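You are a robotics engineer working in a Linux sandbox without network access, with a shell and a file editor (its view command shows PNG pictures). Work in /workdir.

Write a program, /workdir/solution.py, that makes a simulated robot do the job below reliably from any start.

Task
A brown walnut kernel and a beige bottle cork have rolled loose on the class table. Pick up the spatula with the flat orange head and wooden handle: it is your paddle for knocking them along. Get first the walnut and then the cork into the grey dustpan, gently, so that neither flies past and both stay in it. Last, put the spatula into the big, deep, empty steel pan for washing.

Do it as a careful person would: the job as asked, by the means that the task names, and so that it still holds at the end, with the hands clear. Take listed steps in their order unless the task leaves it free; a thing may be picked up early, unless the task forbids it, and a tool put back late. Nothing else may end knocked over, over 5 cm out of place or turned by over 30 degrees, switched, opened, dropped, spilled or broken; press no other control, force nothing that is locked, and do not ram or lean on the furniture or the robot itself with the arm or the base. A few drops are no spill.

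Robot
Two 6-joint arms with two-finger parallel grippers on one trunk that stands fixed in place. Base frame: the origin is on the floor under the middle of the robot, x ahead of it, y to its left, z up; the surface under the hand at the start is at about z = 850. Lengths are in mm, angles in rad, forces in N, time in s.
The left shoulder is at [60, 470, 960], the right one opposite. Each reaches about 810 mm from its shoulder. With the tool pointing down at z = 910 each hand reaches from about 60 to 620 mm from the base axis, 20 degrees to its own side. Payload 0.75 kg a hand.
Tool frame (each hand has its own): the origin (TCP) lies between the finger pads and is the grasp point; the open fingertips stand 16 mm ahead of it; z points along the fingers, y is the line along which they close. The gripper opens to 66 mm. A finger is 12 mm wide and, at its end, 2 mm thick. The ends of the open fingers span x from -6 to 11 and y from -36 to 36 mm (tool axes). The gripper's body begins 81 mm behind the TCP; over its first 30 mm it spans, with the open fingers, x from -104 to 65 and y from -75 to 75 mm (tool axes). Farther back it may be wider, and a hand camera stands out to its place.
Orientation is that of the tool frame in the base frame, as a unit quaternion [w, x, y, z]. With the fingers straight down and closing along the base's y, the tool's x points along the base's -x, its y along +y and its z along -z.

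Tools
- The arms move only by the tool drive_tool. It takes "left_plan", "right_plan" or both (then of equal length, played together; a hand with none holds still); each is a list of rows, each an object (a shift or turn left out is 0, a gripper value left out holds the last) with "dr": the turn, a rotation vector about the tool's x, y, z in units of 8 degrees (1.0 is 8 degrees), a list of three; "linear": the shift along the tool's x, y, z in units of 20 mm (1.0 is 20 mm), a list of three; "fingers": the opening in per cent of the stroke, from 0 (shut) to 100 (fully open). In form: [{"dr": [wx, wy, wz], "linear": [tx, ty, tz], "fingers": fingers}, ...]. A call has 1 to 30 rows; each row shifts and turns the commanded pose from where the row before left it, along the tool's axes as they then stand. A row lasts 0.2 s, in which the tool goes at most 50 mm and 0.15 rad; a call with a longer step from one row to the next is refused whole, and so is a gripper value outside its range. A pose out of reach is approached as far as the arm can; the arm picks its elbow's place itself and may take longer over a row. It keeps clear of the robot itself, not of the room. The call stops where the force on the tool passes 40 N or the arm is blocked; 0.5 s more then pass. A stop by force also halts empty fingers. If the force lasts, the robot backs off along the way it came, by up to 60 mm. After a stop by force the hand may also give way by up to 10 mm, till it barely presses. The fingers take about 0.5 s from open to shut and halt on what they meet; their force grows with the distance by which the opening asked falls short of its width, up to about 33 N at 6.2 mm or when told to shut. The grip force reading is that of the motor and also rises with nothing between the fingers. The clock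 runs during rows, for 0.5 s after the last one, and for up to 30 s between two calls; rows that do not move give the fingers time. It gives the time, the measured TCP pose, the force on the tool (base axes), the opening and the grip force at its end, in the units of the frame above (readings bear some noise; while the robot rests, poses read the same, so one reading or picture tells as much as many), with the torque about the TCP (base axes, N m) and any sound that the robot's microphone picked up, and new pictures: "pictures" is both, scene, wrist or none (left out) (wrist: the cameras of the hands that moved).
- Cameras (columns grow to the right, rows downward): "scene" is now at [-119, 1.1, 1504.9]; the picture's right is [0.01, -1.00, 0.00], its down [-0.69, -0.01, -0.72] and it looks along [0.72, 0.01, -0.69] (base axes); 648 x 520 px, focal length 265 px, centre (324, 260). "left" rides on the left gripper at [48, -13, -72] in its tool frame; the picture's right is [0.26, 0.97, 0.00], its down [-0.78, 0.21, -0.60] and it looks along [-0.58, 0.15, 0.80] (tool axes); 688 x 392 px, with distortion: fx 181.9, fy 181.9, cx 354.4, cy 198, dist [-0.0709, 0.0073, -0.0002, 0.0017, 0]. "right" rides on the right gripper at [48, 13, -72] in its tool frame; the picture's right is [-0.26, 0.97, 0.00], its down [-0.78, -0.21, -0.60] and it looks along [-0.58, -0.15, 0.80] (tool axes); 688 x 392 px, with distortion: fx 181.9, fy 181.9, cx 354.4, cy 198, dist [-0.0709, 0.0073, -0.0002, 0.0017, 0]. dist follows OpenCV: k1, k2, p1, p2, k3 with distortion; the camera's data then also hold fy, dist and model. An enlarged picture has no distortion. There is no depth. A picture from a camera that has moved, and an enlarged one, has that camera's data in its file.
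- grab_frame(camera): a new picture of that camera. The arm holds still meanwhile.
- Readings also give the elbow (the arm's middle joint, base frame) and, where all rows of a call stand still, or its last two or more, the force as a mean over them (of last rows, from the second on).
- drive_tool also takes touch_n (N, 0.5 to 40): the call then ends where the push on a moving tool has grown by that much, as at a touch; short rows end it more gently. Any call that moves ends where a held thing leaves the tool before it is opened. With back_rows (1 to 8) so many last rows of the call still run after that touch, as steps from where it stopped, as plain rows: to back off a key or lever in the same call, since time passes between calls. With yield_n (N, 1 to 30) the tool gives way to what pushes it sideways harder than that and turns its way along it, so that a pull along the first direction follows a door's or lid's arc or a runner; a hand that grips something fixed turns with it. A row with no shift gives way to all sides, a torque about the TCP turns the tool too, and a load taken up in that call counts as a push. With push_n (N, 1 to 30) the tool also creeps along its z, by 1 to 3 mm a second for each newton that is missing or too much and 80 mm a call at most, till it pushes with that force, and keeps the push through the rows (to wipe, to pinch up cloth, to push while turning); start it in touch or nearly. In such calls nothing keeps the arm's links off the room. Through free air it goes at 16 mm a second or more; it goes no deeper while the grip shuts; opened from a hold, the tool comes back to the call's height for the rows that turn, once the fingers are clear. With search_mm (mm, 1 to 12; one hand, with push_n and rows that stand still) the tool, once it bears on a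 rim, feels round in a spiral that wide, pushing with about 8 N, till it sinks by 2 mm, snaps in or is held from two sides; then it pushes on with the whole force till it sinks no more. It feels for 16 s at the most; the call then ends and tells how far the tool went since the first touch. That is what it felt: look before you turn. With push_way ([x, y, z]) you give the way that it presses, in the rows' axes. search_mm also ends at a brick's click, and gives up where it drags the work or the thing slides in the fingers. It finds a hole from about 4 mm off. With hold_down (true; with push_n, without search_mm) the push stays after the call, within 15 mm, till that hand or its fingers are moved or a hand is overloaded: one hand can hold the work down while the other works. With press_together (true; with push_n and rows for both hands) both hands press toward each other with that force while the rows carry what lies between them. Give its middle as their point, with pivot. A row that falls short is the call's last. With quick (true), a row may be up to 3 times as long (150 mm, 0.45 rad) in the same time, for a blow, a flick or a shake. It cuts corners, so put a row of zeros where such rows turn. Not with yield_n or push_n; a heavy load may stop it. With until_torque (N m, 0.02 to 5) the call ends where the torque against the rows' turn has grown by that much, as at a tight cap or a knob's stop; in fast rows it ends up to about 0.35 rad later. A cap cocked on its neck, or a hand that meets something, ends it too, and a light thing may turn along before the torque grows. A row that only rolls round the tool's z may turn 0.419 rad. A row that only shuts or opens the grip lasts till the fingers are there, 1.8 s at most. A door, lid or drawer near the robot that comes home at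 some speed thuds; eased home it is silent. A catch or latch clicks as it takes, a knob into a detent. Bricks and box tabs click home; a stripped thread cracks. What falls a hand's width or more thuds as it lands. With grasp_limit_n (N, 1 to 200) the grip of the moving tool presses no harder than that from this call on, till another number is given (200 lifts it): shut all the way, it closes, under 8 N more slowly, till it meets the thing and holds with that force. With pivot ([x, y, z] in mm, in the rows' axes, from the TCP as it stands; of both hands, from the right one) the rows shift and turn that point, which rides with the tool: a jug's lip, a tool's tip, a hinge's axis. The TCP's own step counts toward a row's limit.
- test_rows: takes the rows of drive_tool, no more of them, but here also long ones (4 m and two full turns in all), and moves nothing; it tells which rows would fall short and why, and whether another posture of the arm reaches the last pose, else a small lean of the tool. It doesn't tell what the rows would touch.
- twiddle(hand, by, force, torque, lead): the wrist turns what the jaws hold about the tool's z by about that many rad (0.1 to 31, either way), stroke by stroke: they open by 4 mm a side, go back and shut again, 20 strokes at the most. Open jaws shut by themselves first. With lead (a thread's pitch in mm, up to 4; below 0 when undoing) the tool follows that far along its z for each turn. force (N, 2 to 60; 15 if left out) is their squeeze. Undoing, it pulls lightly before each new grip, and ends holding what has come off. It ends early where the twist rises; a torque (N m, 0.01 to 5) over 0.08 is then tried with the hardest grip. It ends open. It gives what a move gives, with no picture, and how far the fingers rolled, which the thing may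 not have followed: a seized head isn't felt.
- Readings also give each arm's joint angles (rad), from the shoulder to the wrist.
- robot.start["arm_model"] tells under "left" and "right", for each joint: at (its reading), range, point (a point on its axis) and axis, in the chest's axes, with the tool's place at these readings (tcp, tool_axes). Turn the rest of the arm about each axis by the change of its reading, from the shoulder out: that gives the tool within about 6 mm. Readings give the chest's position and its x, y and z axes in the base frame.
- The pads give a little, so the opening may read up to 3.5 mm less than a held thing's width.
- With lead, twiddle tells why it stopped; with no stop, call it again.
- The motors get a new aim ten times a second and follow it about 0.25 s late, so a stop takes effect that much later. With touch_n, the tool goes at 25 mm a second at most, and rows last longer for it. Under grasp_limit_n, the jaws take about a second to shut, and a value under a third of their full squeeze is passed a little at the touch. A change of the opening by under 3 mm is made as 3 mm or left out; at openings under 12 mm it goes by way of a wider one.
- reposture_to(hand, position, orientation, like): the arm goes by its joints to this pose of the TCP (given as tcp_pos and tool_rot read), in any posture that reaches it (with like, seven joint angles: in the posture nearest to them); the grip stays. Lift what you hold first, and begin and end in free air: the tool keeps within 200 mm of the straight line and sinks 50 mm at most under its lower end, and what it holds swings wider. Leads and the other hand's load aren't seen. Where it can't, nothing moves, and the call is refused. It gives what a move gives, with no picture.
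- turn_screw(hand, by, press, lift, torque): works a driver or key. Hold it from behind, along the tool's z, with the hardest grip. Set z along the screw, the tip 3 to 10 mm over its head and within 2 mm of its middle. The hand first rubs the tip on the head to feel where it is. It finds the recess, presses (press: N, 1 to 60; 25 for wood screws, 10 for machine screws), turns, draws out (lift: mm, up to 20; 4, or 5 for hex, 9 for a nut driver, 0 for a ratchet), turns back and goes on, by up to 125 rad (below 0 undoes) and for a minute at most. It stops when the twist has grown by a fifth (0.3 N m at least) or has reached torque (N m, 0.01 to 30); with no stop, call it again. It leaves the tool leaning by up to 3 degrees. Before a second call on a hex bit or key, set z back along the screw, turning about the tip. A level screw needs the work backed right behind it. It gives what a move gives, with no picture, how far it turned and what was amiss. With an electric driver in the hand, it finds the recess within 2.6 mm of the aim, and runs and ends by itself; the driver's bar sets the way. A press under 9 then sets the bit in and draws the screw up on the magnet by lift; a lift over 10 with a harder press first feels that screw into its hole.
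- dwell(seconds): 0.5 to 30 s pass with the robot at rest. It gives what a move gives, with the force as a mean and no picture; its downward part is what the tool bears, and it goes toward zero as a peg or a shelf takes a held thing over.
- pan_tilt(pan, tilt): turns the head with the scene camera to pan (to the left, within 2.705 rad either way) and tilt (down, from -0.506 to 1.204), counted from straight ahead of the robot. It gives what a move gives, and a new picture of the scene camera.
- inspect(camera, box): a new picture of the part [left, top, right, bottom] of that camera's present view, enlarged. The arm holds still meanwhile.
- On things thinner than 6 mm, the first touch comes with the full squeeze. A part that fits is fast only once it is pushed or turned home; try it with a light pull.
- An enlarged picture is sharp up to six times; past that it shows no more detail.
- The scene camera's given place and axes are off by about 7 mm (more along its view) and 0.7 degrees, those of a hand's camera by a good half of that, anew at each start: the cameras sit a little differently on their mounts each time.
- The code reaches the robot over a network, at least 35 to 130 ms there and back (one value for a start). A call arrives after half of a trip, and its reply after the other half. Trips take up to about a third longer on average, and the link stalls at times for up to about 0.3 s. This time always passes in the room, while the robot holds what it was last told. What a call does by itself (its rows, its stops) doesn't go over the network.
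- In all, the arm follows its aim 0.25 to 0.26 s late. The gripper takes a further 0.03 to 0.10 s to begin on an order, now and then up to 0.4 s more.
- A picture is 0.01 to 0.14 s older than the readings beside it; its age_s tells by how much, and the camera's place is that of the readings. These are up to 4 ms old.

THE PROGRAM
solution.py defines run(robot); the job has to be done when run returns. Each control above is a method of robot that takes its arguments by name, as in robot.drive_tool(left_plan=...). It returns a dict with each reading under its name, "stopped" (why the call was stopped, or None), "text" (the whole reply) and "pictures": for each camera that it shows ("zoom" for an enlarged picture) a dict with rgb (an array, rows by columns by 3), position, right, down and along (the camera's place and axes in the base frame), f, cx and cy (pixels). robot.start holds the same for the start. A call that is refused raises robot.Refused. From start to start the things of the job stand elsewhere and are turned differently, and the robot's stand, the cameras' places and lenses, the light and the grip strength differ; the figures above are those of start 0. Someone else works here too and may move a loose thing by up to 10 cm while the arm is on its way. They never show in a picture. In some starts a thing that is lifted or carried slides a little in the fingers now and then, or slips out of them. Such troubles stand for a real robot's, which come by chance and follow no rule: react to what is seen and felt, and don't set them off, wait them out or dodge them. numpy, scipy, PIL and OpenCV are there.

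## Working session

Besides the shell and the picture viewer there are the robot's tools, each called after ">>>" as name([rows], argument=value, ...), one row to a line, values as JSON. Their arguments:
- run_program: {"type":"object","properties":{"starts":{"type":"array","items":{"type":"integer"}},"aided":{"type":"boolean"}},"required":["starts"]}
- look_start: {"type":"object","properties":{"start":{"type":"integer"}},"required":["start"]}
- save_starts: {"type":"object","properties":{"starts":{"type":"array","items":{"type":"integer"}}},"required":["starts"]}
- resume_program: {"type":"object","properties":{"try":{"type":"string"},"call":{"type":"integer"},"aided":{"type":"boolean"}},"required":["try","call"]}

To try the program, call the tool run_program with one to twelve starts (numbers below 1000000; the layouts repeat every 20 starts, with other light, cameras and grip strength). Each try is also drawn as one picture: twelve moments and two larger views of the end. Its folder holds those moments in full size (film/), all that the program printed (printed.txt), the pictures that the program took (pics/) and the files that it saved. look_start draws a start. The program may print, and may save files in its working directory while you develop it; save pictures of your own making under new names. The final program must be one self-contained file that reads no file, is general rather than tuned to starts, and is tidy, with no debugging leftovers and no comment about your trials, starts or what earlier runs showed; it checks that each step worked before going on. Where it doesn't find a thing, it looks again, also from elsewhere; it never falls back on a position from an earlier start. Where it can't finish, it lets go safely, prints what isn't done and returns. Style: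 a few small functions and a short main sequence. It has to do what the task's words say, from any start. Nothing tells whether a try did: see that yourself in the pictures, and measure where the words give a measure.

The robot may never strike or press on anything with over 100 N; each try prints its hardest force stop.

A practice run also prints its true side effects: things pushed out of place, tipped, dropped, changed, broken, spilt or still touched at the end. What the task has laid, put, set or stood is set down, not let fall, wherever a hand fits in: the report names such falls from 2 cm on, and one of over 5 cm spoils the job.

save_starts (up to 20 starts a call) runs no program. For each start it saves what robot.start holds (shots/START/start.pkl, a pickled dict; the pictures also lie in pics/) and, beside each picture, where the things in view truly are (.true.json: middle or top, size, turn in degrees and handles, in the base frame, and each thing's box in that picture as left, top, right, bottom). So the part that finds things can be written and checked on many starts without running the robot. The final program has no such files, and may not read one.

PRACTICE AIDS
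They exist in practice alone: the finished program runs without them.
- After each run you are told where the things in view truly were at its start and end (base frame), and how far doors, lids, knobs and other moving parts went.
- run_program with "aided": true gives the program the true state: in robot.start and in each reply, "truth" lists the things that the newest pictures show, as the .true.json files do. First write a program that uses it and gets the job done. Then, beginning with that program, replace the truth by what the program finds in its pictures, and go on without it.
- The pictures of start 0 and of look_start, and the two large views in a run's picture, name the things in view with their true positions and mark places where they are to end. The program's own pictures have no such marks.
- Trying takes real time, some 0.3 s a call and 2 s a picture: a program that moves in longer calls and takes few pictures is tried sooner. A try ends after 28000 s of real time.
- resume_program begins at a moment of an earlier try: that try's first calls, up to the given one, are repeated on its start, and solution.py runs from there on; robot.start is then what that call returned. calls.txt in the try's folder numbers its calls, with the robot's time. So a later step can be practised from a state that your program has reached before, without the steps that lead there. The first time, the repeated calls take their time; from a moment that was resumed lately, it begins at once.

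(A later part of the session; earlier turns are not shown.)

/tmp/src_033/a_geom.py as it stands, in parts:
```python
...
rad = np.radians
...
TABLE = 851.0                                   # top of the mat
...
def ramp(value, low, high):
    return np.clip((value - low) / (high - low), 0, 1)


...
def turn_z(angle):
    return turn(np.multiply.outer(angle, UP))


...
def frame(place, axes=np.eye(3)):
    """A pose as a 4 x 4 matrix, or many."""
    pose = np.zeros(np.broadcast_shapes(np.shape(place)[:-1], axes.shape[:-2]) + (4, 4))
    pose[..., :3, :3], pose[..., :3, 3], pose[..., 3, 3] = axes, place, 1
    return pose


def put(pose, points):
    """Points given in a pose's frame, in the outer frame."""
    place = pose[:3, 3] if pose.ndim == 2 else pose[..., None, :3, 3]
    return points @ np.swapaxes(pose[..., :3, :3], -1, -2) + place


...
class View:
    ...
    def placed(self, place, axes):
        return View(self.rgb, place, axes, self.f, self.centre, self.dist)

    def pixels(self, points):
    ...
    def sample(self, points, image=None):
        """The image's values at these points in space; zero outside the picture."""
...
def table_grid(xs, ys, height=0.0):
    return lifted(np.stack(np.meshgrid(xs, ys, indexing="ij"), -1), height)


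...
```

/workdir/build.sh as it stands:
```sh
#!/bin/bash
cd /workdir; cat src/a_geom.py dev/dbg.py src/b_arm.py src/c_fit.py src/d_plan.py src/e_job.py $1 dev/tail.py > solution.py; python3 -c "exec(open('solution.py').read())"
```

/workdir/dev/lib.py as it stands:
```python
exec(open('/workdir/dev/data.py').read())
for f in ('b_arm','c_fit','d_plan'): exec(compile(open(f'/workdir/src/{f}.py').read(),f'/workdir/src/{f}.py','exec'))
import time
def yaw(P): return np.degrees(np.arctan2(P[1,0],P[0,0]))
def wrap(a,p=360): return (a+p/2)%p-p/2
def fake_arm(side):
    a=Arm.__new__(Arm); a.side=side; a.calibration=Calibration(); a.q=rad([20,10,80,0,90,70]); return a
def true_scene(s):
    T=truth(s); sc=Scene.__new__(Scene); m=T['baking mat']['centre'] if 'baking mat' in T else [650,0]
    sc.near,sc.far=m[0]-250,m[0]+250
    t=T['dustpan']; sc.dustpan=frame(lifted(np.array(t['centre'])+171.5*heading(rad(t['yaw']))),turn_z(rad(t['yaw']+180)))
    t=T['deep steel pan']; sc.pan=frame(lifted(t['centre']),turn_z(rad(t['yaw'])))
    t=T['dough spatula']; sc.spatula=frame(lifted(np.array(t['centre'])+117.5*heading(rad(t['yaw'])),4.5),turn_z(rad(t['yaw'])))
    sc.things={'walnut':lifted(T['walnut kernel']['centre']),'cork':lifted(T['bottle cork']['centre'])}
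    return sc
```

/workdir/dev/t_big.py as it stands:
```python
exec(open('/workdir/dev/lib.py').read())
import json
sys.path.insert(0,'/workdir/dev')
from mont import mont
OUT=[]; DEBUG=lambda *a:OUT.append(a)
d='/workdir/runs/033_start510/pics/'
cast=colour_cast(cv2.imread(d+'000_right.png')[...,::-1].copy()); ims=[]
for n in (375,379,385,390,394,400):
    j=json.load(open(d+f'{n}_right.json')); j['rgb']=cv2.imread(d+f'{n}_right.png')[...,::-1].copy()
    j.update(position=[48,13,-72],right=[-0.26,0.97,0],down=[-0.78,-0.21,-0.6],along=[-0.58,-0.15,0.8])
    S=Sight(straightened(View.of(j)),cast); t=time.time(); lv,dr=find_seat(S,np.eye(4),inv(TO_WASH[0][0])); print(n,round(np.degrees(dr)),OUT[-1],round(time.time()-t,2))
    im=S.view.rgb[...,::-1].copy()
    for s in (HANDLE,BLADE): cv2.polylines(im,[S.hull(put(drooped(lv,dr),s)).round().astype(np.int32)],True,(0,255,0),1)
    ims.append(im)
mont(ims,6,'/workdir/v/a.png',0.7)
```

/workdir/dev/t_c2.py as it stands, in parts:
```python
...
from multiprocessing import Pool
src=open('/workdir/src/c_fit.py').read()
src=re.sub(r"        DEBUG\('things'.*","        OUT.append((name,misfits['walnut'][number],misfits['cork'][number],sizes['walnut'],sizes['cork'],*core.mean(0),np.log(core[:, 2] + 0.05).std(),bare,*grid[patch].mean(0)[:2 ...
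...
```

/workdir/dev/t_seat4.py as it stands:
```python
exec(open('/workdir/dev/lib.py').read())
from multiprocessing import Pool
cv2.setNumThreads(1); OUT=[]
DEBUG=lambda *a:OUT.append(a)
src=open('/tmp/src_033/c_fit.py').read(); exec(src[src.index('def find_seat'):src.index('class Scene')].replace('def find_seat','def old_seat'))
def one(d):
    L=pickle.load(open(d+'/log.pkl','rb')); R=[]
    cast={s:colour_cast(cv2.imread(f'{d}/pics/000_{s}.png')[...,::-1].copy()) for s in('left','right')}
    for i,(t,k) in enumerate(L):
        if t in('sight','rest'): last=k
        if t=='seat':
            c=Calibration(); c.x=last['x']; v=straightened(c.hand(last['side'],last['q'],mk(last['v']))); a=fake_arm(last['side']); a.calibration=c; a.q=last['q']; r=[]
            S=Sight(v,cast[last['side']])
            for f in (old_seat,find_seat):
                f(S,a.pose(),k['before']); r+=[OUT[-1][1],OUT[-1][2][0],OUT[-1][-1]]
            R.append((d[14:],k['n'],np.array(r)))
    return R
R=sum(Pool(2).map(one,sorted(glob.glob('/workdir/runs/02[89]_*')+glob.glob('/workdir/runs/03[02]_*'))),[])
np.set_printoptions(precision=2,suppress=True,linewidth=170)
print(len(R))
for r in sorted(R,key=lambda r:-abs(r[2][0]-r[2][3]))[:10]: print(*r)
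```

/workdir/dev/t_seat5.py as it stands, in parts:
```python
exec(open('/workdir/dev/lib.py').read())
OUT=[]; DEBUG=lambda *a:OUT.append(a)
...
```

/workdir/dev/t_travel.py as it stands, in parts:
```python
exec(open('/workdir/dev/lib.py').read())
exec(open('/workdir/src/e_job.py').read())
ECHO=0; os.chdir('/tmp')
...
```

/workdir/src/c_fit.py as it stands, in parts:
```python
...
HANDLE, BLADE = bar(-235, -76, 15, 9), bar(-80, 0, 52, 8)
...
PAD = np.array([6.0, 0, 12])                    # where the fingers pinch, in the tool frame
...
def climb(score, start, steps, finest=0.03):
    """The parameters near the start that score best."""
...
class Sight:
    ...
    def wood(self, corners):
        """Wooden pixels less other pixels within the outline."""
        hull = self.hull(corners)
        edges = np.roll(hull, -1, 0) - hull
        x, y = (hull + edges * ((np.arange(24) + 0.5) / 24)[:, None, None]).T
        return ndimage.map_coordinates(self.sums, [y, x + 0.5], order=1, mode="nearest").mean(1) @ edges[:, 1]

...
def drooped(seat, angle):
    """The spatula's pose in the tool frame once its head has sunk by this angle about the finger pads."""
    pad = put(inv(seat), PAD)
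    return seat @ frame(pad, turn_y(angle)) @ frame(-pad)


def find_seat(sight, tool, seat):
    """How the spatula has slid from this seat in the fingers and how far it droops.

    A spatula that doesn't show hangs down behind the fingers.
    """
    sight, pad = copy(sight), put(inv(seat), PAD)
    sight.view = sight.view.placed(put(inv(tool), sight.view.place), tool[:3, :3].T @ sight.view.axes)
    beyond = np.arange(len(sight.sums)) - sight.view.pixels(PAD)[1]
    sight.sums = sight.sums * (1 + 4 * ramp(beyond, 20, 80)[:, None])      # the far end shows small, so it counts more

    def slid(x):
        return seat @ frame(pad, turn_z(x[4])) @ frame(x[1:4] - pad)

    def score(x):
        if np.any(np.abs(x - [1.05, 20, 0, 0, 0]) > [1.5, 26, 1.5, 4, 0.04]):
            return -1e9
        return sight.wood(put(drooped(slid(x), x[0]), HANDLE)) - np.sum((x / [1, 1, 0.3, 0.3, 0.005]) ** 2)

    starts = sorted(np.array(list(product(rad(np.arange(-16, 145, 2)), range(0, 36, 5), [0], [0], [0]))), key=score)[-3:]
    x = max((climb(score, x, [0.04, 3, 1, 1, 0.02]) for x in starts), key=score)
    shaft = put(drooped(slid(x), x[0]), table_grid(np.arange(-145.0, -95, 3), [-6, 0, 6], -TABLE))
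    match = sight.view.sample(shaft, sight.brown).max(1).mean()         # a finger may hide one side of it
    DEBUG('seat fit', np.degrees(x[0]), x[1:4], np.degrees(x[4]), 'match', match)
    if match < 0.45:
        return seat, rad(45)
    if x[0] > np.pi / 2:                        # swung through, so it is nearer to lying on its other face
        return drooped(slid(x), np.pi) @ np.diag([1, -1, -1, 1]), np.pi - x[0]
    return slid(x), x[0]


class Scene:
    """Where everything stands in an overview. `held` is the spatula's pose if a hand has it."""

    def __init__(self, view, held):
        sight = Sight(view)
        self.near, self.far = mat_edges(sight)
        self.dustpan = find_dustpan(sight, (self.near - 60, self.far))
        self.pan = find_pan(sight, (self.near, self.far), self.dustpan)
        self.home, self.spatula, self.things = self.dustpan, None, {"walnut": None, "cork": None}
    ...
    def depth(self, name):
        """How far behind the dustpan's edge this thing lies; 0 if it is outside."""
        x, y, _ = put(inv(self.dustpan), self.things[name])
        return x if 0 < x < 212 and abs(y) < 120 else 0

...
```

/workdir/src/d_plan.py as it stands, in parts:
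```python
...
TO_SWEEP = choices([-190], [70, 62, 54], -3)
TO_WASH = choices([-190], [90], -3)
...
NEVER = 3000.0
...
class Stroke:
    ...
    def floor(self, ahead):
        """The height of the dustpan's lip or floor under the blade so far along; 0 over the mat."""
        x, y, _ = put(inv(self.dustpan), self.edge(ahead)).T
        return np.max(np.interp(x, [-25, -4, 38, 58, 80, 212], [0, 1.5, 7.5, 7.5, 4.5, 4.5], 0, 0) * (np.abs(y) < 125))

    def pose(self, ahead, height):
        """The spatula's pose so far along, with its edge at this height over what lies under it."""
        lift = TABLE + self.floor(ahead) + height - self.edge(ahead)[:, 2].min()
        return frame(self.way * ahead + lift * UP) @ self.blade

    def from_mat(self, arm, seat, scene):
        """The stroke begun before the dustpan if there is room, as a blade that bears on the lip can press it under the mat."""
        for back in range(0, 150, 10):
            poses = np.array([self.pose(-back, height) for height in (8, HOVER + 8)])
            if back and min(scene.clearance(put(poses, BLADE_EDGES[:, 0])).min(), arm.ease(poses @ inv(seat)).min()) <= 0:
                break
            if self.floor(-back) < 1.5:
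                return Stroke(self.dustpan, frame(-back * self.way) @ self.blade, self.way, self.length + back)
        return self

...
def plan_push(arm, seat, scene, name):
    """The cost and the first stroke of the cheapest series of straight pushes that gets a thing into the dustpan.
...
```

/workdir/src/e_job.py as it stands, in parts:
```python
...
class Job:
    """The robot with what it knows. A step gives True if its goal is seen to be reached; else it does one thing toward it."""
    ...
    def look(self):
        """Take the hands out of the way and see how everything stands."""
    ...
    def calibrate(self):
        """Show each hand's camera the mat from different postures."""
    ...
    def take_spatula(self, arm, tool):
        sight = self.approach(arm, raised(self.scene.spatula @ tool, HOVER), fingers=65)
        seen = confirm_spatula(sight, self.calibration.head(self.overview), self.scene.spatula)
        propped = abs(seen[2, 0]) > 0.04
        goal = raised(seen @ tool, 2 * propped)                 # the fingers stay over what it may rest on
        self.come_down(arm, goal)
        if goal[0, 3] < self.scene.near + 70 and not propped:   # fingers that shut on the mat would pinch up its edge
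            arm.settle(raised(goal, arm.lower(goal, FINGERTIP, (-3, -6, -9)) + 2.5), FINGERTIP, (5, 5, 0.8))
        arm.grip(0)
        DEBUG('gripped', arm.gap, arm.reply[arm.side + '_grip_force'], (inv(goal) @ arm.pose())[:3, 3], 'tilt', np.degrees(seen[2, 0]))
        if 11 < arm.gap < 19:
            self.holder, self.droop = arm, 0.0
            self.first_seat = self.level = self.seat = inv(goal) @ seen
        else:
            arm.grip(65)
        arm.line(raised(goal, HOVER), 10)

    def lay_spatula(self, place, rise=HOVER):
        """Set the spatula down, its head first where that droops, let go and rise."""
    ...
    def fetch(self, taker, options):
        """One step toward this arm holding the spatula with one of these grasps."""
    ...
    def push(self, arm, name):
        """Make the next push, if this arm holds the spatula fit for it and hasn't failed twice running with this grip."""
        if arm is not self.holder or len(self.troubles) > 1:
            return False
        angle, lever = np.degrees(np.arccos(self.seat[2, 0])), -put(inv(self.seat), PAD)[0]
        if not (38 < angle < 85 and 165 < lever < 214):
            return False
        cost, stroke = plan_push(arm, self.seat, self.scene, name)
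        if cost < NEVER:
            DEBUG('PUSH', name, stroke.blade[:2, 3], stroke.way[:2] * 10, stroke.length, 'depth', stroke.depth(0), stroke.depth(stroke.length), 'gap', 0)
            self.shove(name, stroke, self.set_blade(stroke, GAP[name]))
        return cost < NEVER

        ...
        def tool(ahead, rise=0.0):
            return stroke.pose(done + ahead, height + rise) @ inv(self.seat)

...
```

View /workdir/v/a.png

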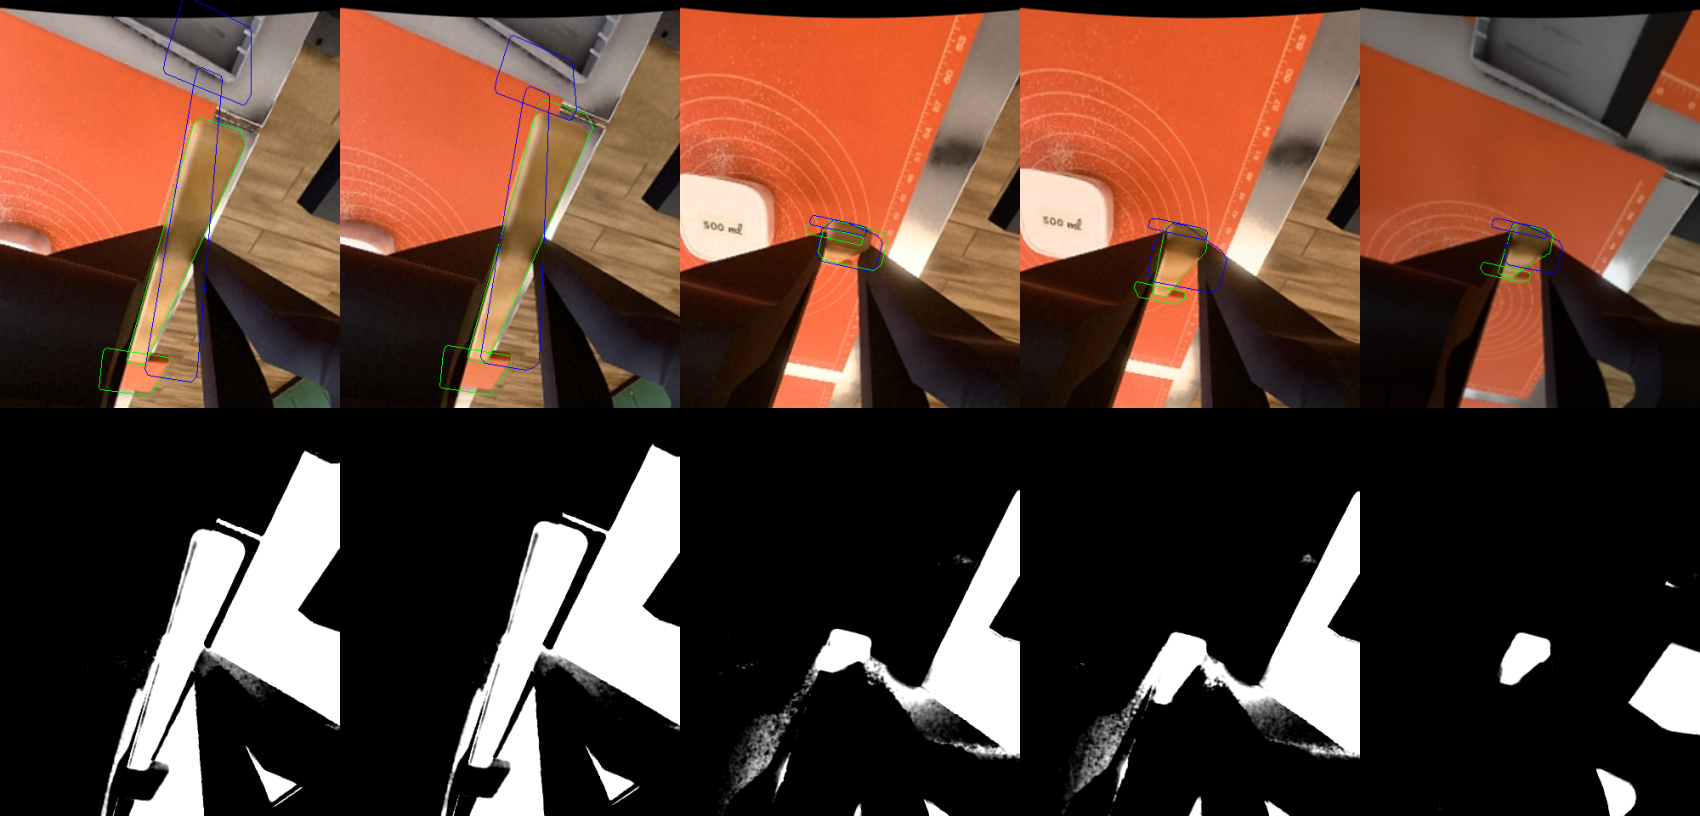

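```bash
cd /workdir && python3 - <<'E'
p='src/c_fit.py'; s=open(p).read()
old=s[s.index("def find_seat"):s.index("class Scene")]
new='''def find_seat(sight, tool, seat):
    """How the spatula has slid from this seat in the fingers and how far it droops.

    A spatula that doesn't show hangs down behind the fingers.
    """
    sight, pad = copy(sight), put(inv(seat), PAD)
    sight.view = sight.view.placed(put(inv(tool), sight.view.place), tool[:3, :3].T @ sight.view.axes)
    weighted, beyond = copy(sight), np.arange(len(sight.sums)) - sight.view.pixels(PAD)[1]
    weighted.sums = sight.sums * (1 + 4 * ramp(beyond, 20, 80)[:, None])    # the far end shows small, so it counts more

    def slid(x):
        return seat @ frame(pad, turn_z(x[4])) @ frame(x[1:4] - pad)

    def handle(x):
        return put(drooped(slid(x), x[0]), HANDLE)

    def fit(sight, least, most):
        def score(x):
            if np.any(np.abs(x - [rad(most + least) / 2, 20, 0, 0, 0]) > [rad(most - least) / 2 + 0.17, 26, 1.5, 4, 0.04]):
                return -1e9
            return sight.wood(handle(x)) - np.sum((x / [1, 1, 0.3, 0.3, 0.005]) ** 2)

        starts = np.array(list(product(rad(np.arange(least, most + 1, 2)), range(0, 36, 5), [0], [0], [0])))
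        return max((climb(score, x, [0.04, 3, 1, 1, 0.02]) for x in sorted(starts, key=score)[-3:]), key=score)

    ahead, hanging = fit(weighted, -16, 44), fit(sight, 76, 140)
    x = hanging if sight.wood(handle(hanging)) > 1.15 * sight.wood(handle(ahead)) + 500 else ahead
    shaft = put(drooped(slid(x), x[0]), table_grid(np.arange(-145.0, -95, 3), [-6, 0, 6], -TABLE))
    match = sight.view.sample(shaft, sight.brown).max(1).mean()         # a finger may hide one side of it
    DEBUG('seat fit', np.degrees(x[0]), x[1:4], np.degrees(x[4]), sight.wood(handle(ahead)), sight.wood(handle(hanging)), 'match', match)
    if match < 0.45:
        return seat, rad(45)
    if x[0] > np.pi / 2:                        # swung through, so it is nearer to lying on its other face
        return drooped(slid(x), np.pi) @ np.diag([1, -1, -1, 1]), np.pi - x[0]
    return slid(x), x[0]


'''
s=s.replace(old,new); open(p,'w').write(s)
p='src/e_job.py'; s=open(p).read()
old="""        if cost < NEVER:
            DEBUG('PUSH'"""
new="""        if cost < NEVER:
            DEBUG('planned depth', stroke.depth(0), 'floor', stroke.floor(0))
            stroke = stroke.from_mat(arm, self.seat, self.scene)
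            DEBUG('PUSH'"""
assert old in s; s=s.replace(old,new); open(p,'w').write(s)
s=open('dev/t_seat4.py').read()
s=s.replace("for f in (old_seat,find_seat):\n                f(S,a.pose(),k['before']); r+=[OUT[-1][1],OUT[-1][2][0],OUT[-1][-1]]","find_seat(S,a.pose(),k['before']); r=[OUT[-1][1],OUT[-1][2][0],OUT[-1][4],OUT[-1][5],OUT[-1][-1]]")
s=s.replace("-abs(r[2][0]-r[2][3])","-r[2][3]/(1.15*r[2][2]+500)").replace("[:10]","[:8]")
open('dev/t_seat4.py','w').write(s)
E
python3 dev/t_big.py | cut -c1-220; (time python3 dev/t_seat4.py) 2>&1 | tail -14
```

```text
375 82 ('seat fit', np.float64(98.23864210757868), array([ 4.7, -1.5,  1.1]), np.float64(-0.2823942746922353), np.float32(2579.2449), np.float32(8530.508), 'match', np.float32(1.0)) 0.37
379 82 ('seat fit', np.float64(98.32961428204457), array([ 7.3, -0.9, -0.4]), np.float64(0.05325495963957278), np.float32(3065.4753), np.float32(8257.547), 'match', np.float32(1.0)) 0.34
385 74 ('seat fit', np.float64(105.84937964899449), array([-2.3, -1.5,  1.4]), np.float64(2.291074128085638), np.float32(4133.7617), np.float32(10554.013), 'match', np.float32(1.0)) 0.46
390 36 ('seat fit', np.float64(144.34209267972474), array([ 0.9, -1. , -1.9]), np.float64(1.8829698116181315), np.float32(11817.803), np.float32(18370.541), 'match', np.float32(1.0)) 0.43
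394 41 ('seat fit', np.float64(139.12840094208522), array([-2.5, -1.5,  1.5]), np.float64(0.9416366437247294), np.float32(8434.445), np.float32(17229.264), 'match', np.float32(1.0)) 0.42
400 37 ('seat fit', np.float64(143.13038769935557), array([-1.9, -1.1, -0.5]), np.float64(0.7965485617462), np.float32(11821.926), np.float32(18253.967), 'match', np.float32(1.0)) 0.42
577
030_start348 407 [   -9.39     4.41 12991.66 10350.95     1.  ]
030_start348 478 [   -9.19     2.51 13160.73 10297.97     1.  ]
030_start348 263 [   -9.11     5.86 12530.9   9635.58     1.  ]
030_start348 284 [   -9.04     6.18 12433.54  9477.91     1.  ]
030_start348 326 [   -9.81     5.99 12404.    9434.41     1.  ]
030_start348 438 [   -9.61     1.98 12651.45  9553.54     1.  ]
030_start348 304 [   -9.72     5.8  12562.03  9243.01     1.  ]
030_start348 211 [   -1.23     6.01 12076.29  8699.86     1.  ]

real	2m31.543s
user	4m14.928s
sys	0m4.132s
```

```bash
cd /workdir && cat > dev/t_frommat.py <<'E'
exec(open('/workdir/dev/lib.py').read())
arm=fake_arm('left'); seat=inv(TO_SWEEP[0][1])
for s in (17,1,5,13,4):
    sc=true_scene(s)
    if s==17: sc.dustpan=sc.dustpan@frame([120,0,0])
    if s in(5,13): sc.dustpan=sc.dustpan@frame([160,0,0])
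    for d,y in ((80,-70),(40,0),(60,90),(-10,20)):
        sc.things['walnut']=put(sc.dustpan,np.array([d,y,0.]))
        cost,st=plan_push(arm,seat,sc,'walnut')
        if cost<NEVER:
            s2=st.from_mat(arm,seat,sc); print(s,d,y,round(cost),'depth %.0f -> %.0f'%(st.depth(0),s2.depth(0)),'end %.0f %.0f'%(st.depth(st.length),s2.depth(s2.length)),'floor %.1f'%s2.floor(0), np.abs(st.pose(5,3)-s2.pose(5+s2.length-st.length,3)).max().round(6))
        else: print(s,d,y,'never')
E
python3 dev/t_frommat.py
cat > dev/e14.py <<'E'

def run(robot):
    job = Job(robot)
    job.look(); job.calibrate(); job.look()
    first = job.scene.spatula
    for arm, options in ((job.left, TO_SWEEP), (job.right, TO_WASH)):
        try:
            for _ in range(3):
                if job.holder is not arm:
                    job.fetch(arm, options); job.look()
            if arm is job.left and job.holder is arm:
                job.lay_spatula(first); job.look()
        except Trouble as t:
            DEBUG('TROUBLE', t); job.look()
E
./build.sh dev/e14.py
```

```text
17 80 -70 103 depth 53 -> -7 end 96 96 floor 1.3 0.0
17 40 0 142 depth 13 -> -7 end 86 86 floor 1.3 0.0
17 60 90 340 depth 33 -> -7 end 96 96 floor 1.3 0.0
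17 -10 20 226 depth -37 -> -37 end 86 86 floor 0.0 0.0
1 80 -70 103 depth 53 -> -7 end 96 96 floor 1.3 0.0
1 40 0 156 depth 13 -> -7 end 96 96 floor 1.3 0.0
1 60 90 193 depth 33 -> -7 end 96 96 floor 1.3 0.0
1 -10 20 238 depth -37 -> -37 end 96 96 floor 0.0 0.0
5 80 -70 105 depth 61 -> -24 end 90 90 floor 1.3 0.0
5 40 0 142 depth 13 -> -7 end 86 86 floor 1.3 0.0
5 60 90 176 depth 33 -> -7 end 86 86 floor 1.3 0.0
5 -10 20 220 depth -37 -> -37 end 86 86 floor 0.0 0.0
13 80 -70 103 depth 53 -> -7 end 96 96 floor 1.3 0.0
13 40 0 156 depth 13 -> -7 end 96 96 floor 1.3 0.0
13 60 90 192 depth 33 -> -7 end 96 96 floor 1.3 0.0
13 -10 20 238 depth -37 -> -37 end 96 96 floor 0.0 0.0
4 80 -70 103 depth 53 -> -7 end 96 96 floor 1.3 0.0
4 40 0 156 depth 13 -> -7 end 96 96 floor 1.3 0.0
4 60 90 348 depth 33 -> -7 end 96 96 floor 1.3 0.0
4 -10 20 238 depth -37 -> -37 end 96 96 floor 0.0 0.0
```

>>> run_program(starts=[510,517,507,502], aided=true)

```text
start 510: the program ran to its end; ended at 176 s after 76 calls; force stops 0; side effects: dough spatula is still touched; picture: runs/034_start510/film.png
truly, at the start (base frame, mm): dough spatula middle [326.0, -155.0, 856.0], turned -82.0 degrees; walnut kernel middle [305.0, 69.0, 856.0], turned -149.0 degrees; dustpan middle [582.0, 193.0, 883.0], turned -173.0 degrees; bottle cork middle [559.0, -27.0, 865.0], turned 60.0 degrees; deep steel pan middle [596.0, -445.0, 901.0], turned -70.0 degrees; lidded tub lid middle [580.0, 680.0, 916.0], turned -177.0 degrees; baking mat middle [550.0, -47.0, 851.0], its own corners [[300.0, 298.0, 851.0], [300.0, -392.0, 851.0], [800.0, -392.0, 851.0], [800.0, 298.0, 851.0]], 100% lying open
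truly, at the end (base frame, mm): dough spatula middle [460.0, -636.0, 1136.0], turned -90.0 degrees; walnut kernel middle [307.0, 68.0, 856.0], turned -148.0 degrees; dustpan middle [582.0, 193.0, 883.0], turned -173.0 degrees; bottle cork middle [559.0, -27.0, 865.0], turned 60.0 degrees; deep steel pan middle [596.0, -445.0, 901.0], turned -70.0 degrees; lidded tub lid middle [580.0, 680.0, 916.0], turned -177.0 degrees; lidded tub middle [580.0, 680.0, 884.0], turned -177.0 degrees; lidded tub lid middle [570.0, -800.0, 916.0], turned -180.0 degrees; baking mat middle [565.0, 713.0, 851.0], its own corners [[318.0, 1070.0, 851.0], [312.0, 360.0, 851.0], [812.0, 356.0, 851.0], [818.0, 1066.0, 851.0]], 100% lying open; baking mat middle [555.0, -755.0, 851.0], its own corners [[305.0, -415.0, 851.0], [305.0, -1095.0, 851.0], [805.0, -1095.0, 851.0], [805.0, -415.0, 851.0]], 100% lying open; lidded tub middle [570.0, -800.0, 884.0], turned -180.0 degrees

start 517: the program ran to its end; ended at 180 s after 78 calls; force stops 0; side effects: dough spatula is still touched; picture: runs/034_start517/film.png
truly, at the start (base frame, mm): dough spatula middle [315.0, -104.0, 856.0], turned -96.0 degrees; walnut kernel middle [387.0, 34.0, 856.0], turned -154.0 degrees; dustpan middle [523.0, 239.0, 883.0], turned 170.0 degrees; bottle cork middle [522.0, 10.0, 865.0], turned 108.0 degrees; deep steel pan middle [541.0, -367.0, 901.0], turned -169.0 degrees; baking mat middle [550.0, 3.0, 851.0], its own corners [[300.0, 348.0, 851.0], [300.0, -342.0, 851.0], [800.0, -342.0, 851.0], [800.0, 348.0, 851.0]], 100% lying open
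truly, at the end (base frame, mm): dough spatula middle [457.0, -637.0, 1137.0], turned -91.0 degrees; walnut kernel middle [388.0, 33.0, 856.0], turned -154.0 degrees; dustpan middle [523.0, 238.0, 883.0], turned 171.0 degrees; bottle cork middle [522.0, 10.0, 865.0], turned 108.0 degrees; deep steel pan middle [541.0, -367.0, 901.0], turned -169.0 degrees; lidded tub lid middle [580.0, 730.0, 916.0], turned -177.0 degrees; lidded tub lid middle [570.0, -750.0, 916.0], turned -180.0 degrees; baking mat middle [555.0, -705.0, 851.0], its own corners [[305.0, -365.0, 851.0], [305.0, -1045.0, 851.0], [805.0, -1045.0, 851.0], [805.0, -365.0, 851.0]], 100% lying open; lidded tub middle [570.0, -750.0, 884.0], turned -180.0 degrees; lidded tub middle [580.0, 730.0, 884.0], turned -177.0 degrees; baking mat middle [565.0, 763.0, 851.0], its own corners [[319.0, 1120.0, 851.0], [312.0, 410.0, 851.0], [812.0, 406.0, 851.0], [819.0, 1115.0, 851.0]], 100% lying open

start 507: the program ran to its end; ended at 146 s after 64 calls; force stops 0; side effects: none; picture: runs/034_start507/film.png
truly, at the start (base frame, mm): dough spatula middle [329.0, -95.0, 856.0], turned -53.0 degrees; walnut kernel middle [453.0, 108.0, 856.0], turned 132.0 degrees; dustpan middle [453.0, 289.0, 883.0], turned 172.0 degrees; bottle cork middle [606.0, 75.0, 865.0], turned 85.0 degrees; deep steel pan middle [588.0, -302.0, 901.0], turned 124.0 degrees; baking mat middle [550.0, 53.0, 851.0], its own corners [[300.0, 398.0, 851.0], [300.0, -292.0, 851.0], [800.0, -292.0, 851.0], [800.0, 398.0, 851.0]], 100% lying open
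truly, at the end (base frame, mm): dough spatula middle [320.0, -88.0, 856.0], turned -52.0 degrees; walnut kernel middle [453.0, 108.0, 856.0], turned 132.0 degrees; dustpan middle [453.0, 289.0, 883.0], turned 172.0 degrees; bottle cork middle [606.0, 75.0, 865.0], turned 85.0 degrees; deep steel pan middle [588.0, -302.0, 901.0], turned 124.0 degrees; lidded tub lid middle [570.0, -700.0, 916.0], turned -180.0 degrees; lidded tub middle [570.0, -700.0, 884.0], turned -180.0 degrees; baking mat middle [554.0, -655.0, 851.0], its own corners [[304.0, -317.0, 851.0], [305.0, -995.0, 851.0], [805.0, -995.0, 851.0], [803.0, -315.0, 851.0]], 100% lying open; lidded tub lid middle [580.0, 780.0, 916.0], turned -177.0 degrees; lidded tub middle [580.0, 780.0, 884.0], turned -177.0 degrees; baking mat middle [565.0, 813.0, 851.0], its own corners [[319.0, 1170.0, 851.0], [312.0, 460.0, 851.0], [812.0, 456.0, 851.0], [819.0, 1165.0, 851.0]], 100% lying open

start 502: the program ran to its end; ended at 216 s after 106 calls; force stops 0; side effects: dough spatula is still touched; picture: runs/034_start502/film.png
truly, at the start (base frame, mm): dough spatula middle [298.0, -167.0, 856.0], turned 93.0 degrees; walnut kernel middle [412.0, 136.0, 855.0], turned -169.0 degrees; dustpan middle [538.0, 290.0, 883.0], turned 180.0 degrees; bottle cork middle [482.0, 121.0, 865.0], turned -91.0 degrees; deep steel pan middle [565.0, -310.0, 901.0], turned -79.0 degrees; baking mat middle [500.0, 53.0, 851.0], its own corners [[250.0, 398.0, 851.0], [250.0, -292.0, 851.0], [749.0, -290.0, 851.0], [750.0, 398.0, 851.0]], 100% lying open
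truly, at the end (base frame, mm): dough spatula middle [454.0, -637.0, 1138.0], turned -92.0 degrees; walnut kernel middle [413.0, 136.0, 855.0], turned -169.0 degrees; dustpan middle [538.0, 290.0, 883.0], turned 180.0 degrees; bottle cork middle [482.0, 121.0, 865.0], turned -91.0 degrees; deep steel pan middle [565.0, -309.0, 901.0], turned -79.0 degrees; lidded tub lid middle [520.0, -700.0, 916.0], turned -180.0 degrees; lidded tub middle [520.0, -700.0, 884.0], turned -180.0 degrees; baking mat middle [505.0, -655.0, 851.0], its own corners [[255.0, -315.0, 851.0], [255.0, -995.0, 851.0], [755.0, -995.0, 851.0], [755.0, -315.0, 851.0]], 100% lying open; lidded tub lid middle [530.0, 780.0, 916.0], turned -177.0 degrees; lidded tub middle [530.0, 780.0, 884.0], turned -177.0 degrees; baking mat middle [515.0, 813.0, 851.0], its own corners [[269.0, 1170.0, 851.0], [262.0, 460.0, 851.0], [762.0, 456.0, 851.0], [769.0, 1165.0, 851.0]], 100% lying open; baking spit middle [805.0, 707.0, 882.0], turned -90.0 degrees
```

```bash
cd /workdir; for s in 510 517 507 502; do echo == $s; grep -E "touch|gripped|seat angle|TROUBLE|STOP| take " runs/034_start$s/debug.txt | cut -c11-150; done
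```

```text
== 510
#31 take 1.0 0.0 [3.  0.3 0. ] 2.98
#38 touch -3 -2.88
#39 touch -6 -3.21
#41 gripped 14.8 33.4 [-1.1  1.2 -1.2] tilt 0.0
#44 seat angle 69.2 pad [-190.9    1.1    3.8] gap 14.8
#64 take 1.0 0.0 [ 1.6 -0.2  0. ] 1.58
#68 touch -3 -2.42
#69 touch -6 -2.53
#71 gripped 14.8 33.3 [ 0.3  0.8 -1.1] tilt 0.0
#74 seat angle 82.0 pad [-191.6   -0.4    0.2] gap 14.8
== 517
#31 take 1.0 0.0 [-1.2  0.3  0. ] 1.17
#35 touch -3 -3.5
#36 touch -6 -3.51
#37 touch -9 -3.69
#40 gripped 14.7 33.1 [ 0.  -0.5  1.5] tilt 0.0
#44 seat angle 69.7 pad [-193.2    0.3    2.9] gap 14.7
#63 take 1.0 0.0 [-0.   1.9  0. ] 1.01
#67 touch -3 -3.81
#68 touch -6 -3.81
#69 touch -9 -3.51
#73 gripped 14.7 33.1 [ 0.9 -0.7  0.1] tilt 0.0
#76 seat angle 89.3 pad [-193.5   -0.1    1.3] gap 14.7
== 507
#30 take 1.0 0.0 [-4.7  1.5  0. ] 4.84
#34 touch -3 -2.81
#35 touch -6 -3.03
#40 gripped 14.8 33.1 [-0.4  0.4  0.6] tilt 0.0
#42 STOP clock: 108.0
#43 TROUBLE the left arm was stopped
#50 take 1.0 0.0 [ 4.9 -3.1  0. ] 5.78
#54 touch -3 -0.91
#55 touch -6 -1.04
#59 gripped 15.0 33.1 [ 1.2  0.1 -0.9] tilt 0.0
#60 STOP clock: 139.0
#61 TROUBLE the right arm was stopped
== 502
#30 take 0.71 0.0 [-0.3 -1.6  0. ] 1.01
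#36 touch -3 -2.22
#37 touch -6 -3.11
#40 gripped 15.0 23.3 [-0.2  0.  -0.2] tilt 0.0
#58 take 1.0 0.0 [0.  0.1 0. ] 0.1
#62 gripped 15.0 23.2 [ 1.  -0.8  2.8] tilt 0.0
#63 STOP clock: 147.3
#64 TROUBLE the left arm was stopped
#70 take 0.75 0.0 [-2.4  0.1  0. ] 2.4
#76 gripped 15.0 22.9 [-0.2 -0.4  1.5] tilt 0.0
#96 take 1.0 0.0 [0.5 0.2 0. ] 0.46
#101 gripped 15.0 22.5 [ 0.1  0.5 -0.5] tilt 0.0
#104 seat angle 86.5 pad [-191.1   -0.5    0.3] gap 15.0
```

```bash
cd /workdir && grep -A14 "STOP" runs/034_start507/debug.txt | grep -iE "stop|left the|gap|grip" | cut -c1-200 | head; for d in runs/033_*; do echo -n "${d:14}: "; grep reposture $d/calls.txt | awk 'NR>4{printf "%s(%s) ",$1,$2}'; echo; done
```

```text
 328  108 #42 STOP clock: 108.0
left_finger_gap: 0.0
left_grip_force: 25.7
right_finger_gap: 66.0
right_grip_force: 0.1
 438  139 #60 STOP clock: 139.0
left_finger_gap: 0.0
left_grip_force: 25.8
right_finger_gap: 0.0
right_grip_force: 25.3
500: 
502: 205(399.5) 
504: 313(557.7) 325(582.1) 338(608.3) 350(630.3) 
505: 217(424.4) 
507: 173(361.6) 
508: 
510: 172(343.6) 342(652.4) 
513: 
515: 385(751.4) 
516: 
517: 
518: 
```

```bash
cd /workdir && sed -i 's/(-3, -6, -9)) + 2.5)/(-3, -6, -9)) + 2)/' src/e_job.py && sed -i 's/if self.floor(-back) < 1.5:/if self.floor(-back) < 1:/' src/d_plan.py && python3 dev/t_frommat.py | head -12 && ./final.sh && cp solution.py /tmp/final_v2.py && cp -r src /tmp/src_035 && diff /tmp/final_v1.py solution.py | grep -c .
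```

```text
17 80 -70 103 depth 53 -> -17 end 96 96 floor 0.6 0.0
17 40 0 142 depth 13 -> -17 end 86 86 floor 0.6 0.0
17 60 90 340 depth 33 -> -17 end 96 96 floor 0.6 0.0
17 -10 20 226 depth -37 -> -37 end 86 86 floor 0.0 0.0
1 80 -70 103 depth 53 -> -17 end 96 96 floor 0.6 0.0
1 40 0 156 depth 13 -> -17 end 96 96 floor 0.6 0.0
1 60 90 193 depth 33 -> -17 end 96 96 floor 0.6 0.0
1 -10 20 238 depth -37 -> -37 end 96 96 floor 0.0 0.0
5 80 -70 105 depth 61 -> -31 end 90 90 floor 0.8 0.0
5 40 0 142 depth 13 -> -17 end 86 86 floor 0.6 0.0
5 60 90 176 depth 33 -> -17 end 86 86 floor 0.6 0.0
5 -10 20 220 depth -37 -> -37 end 86 86 floor 0.0 0.0
1416 solution.py
0
77
```

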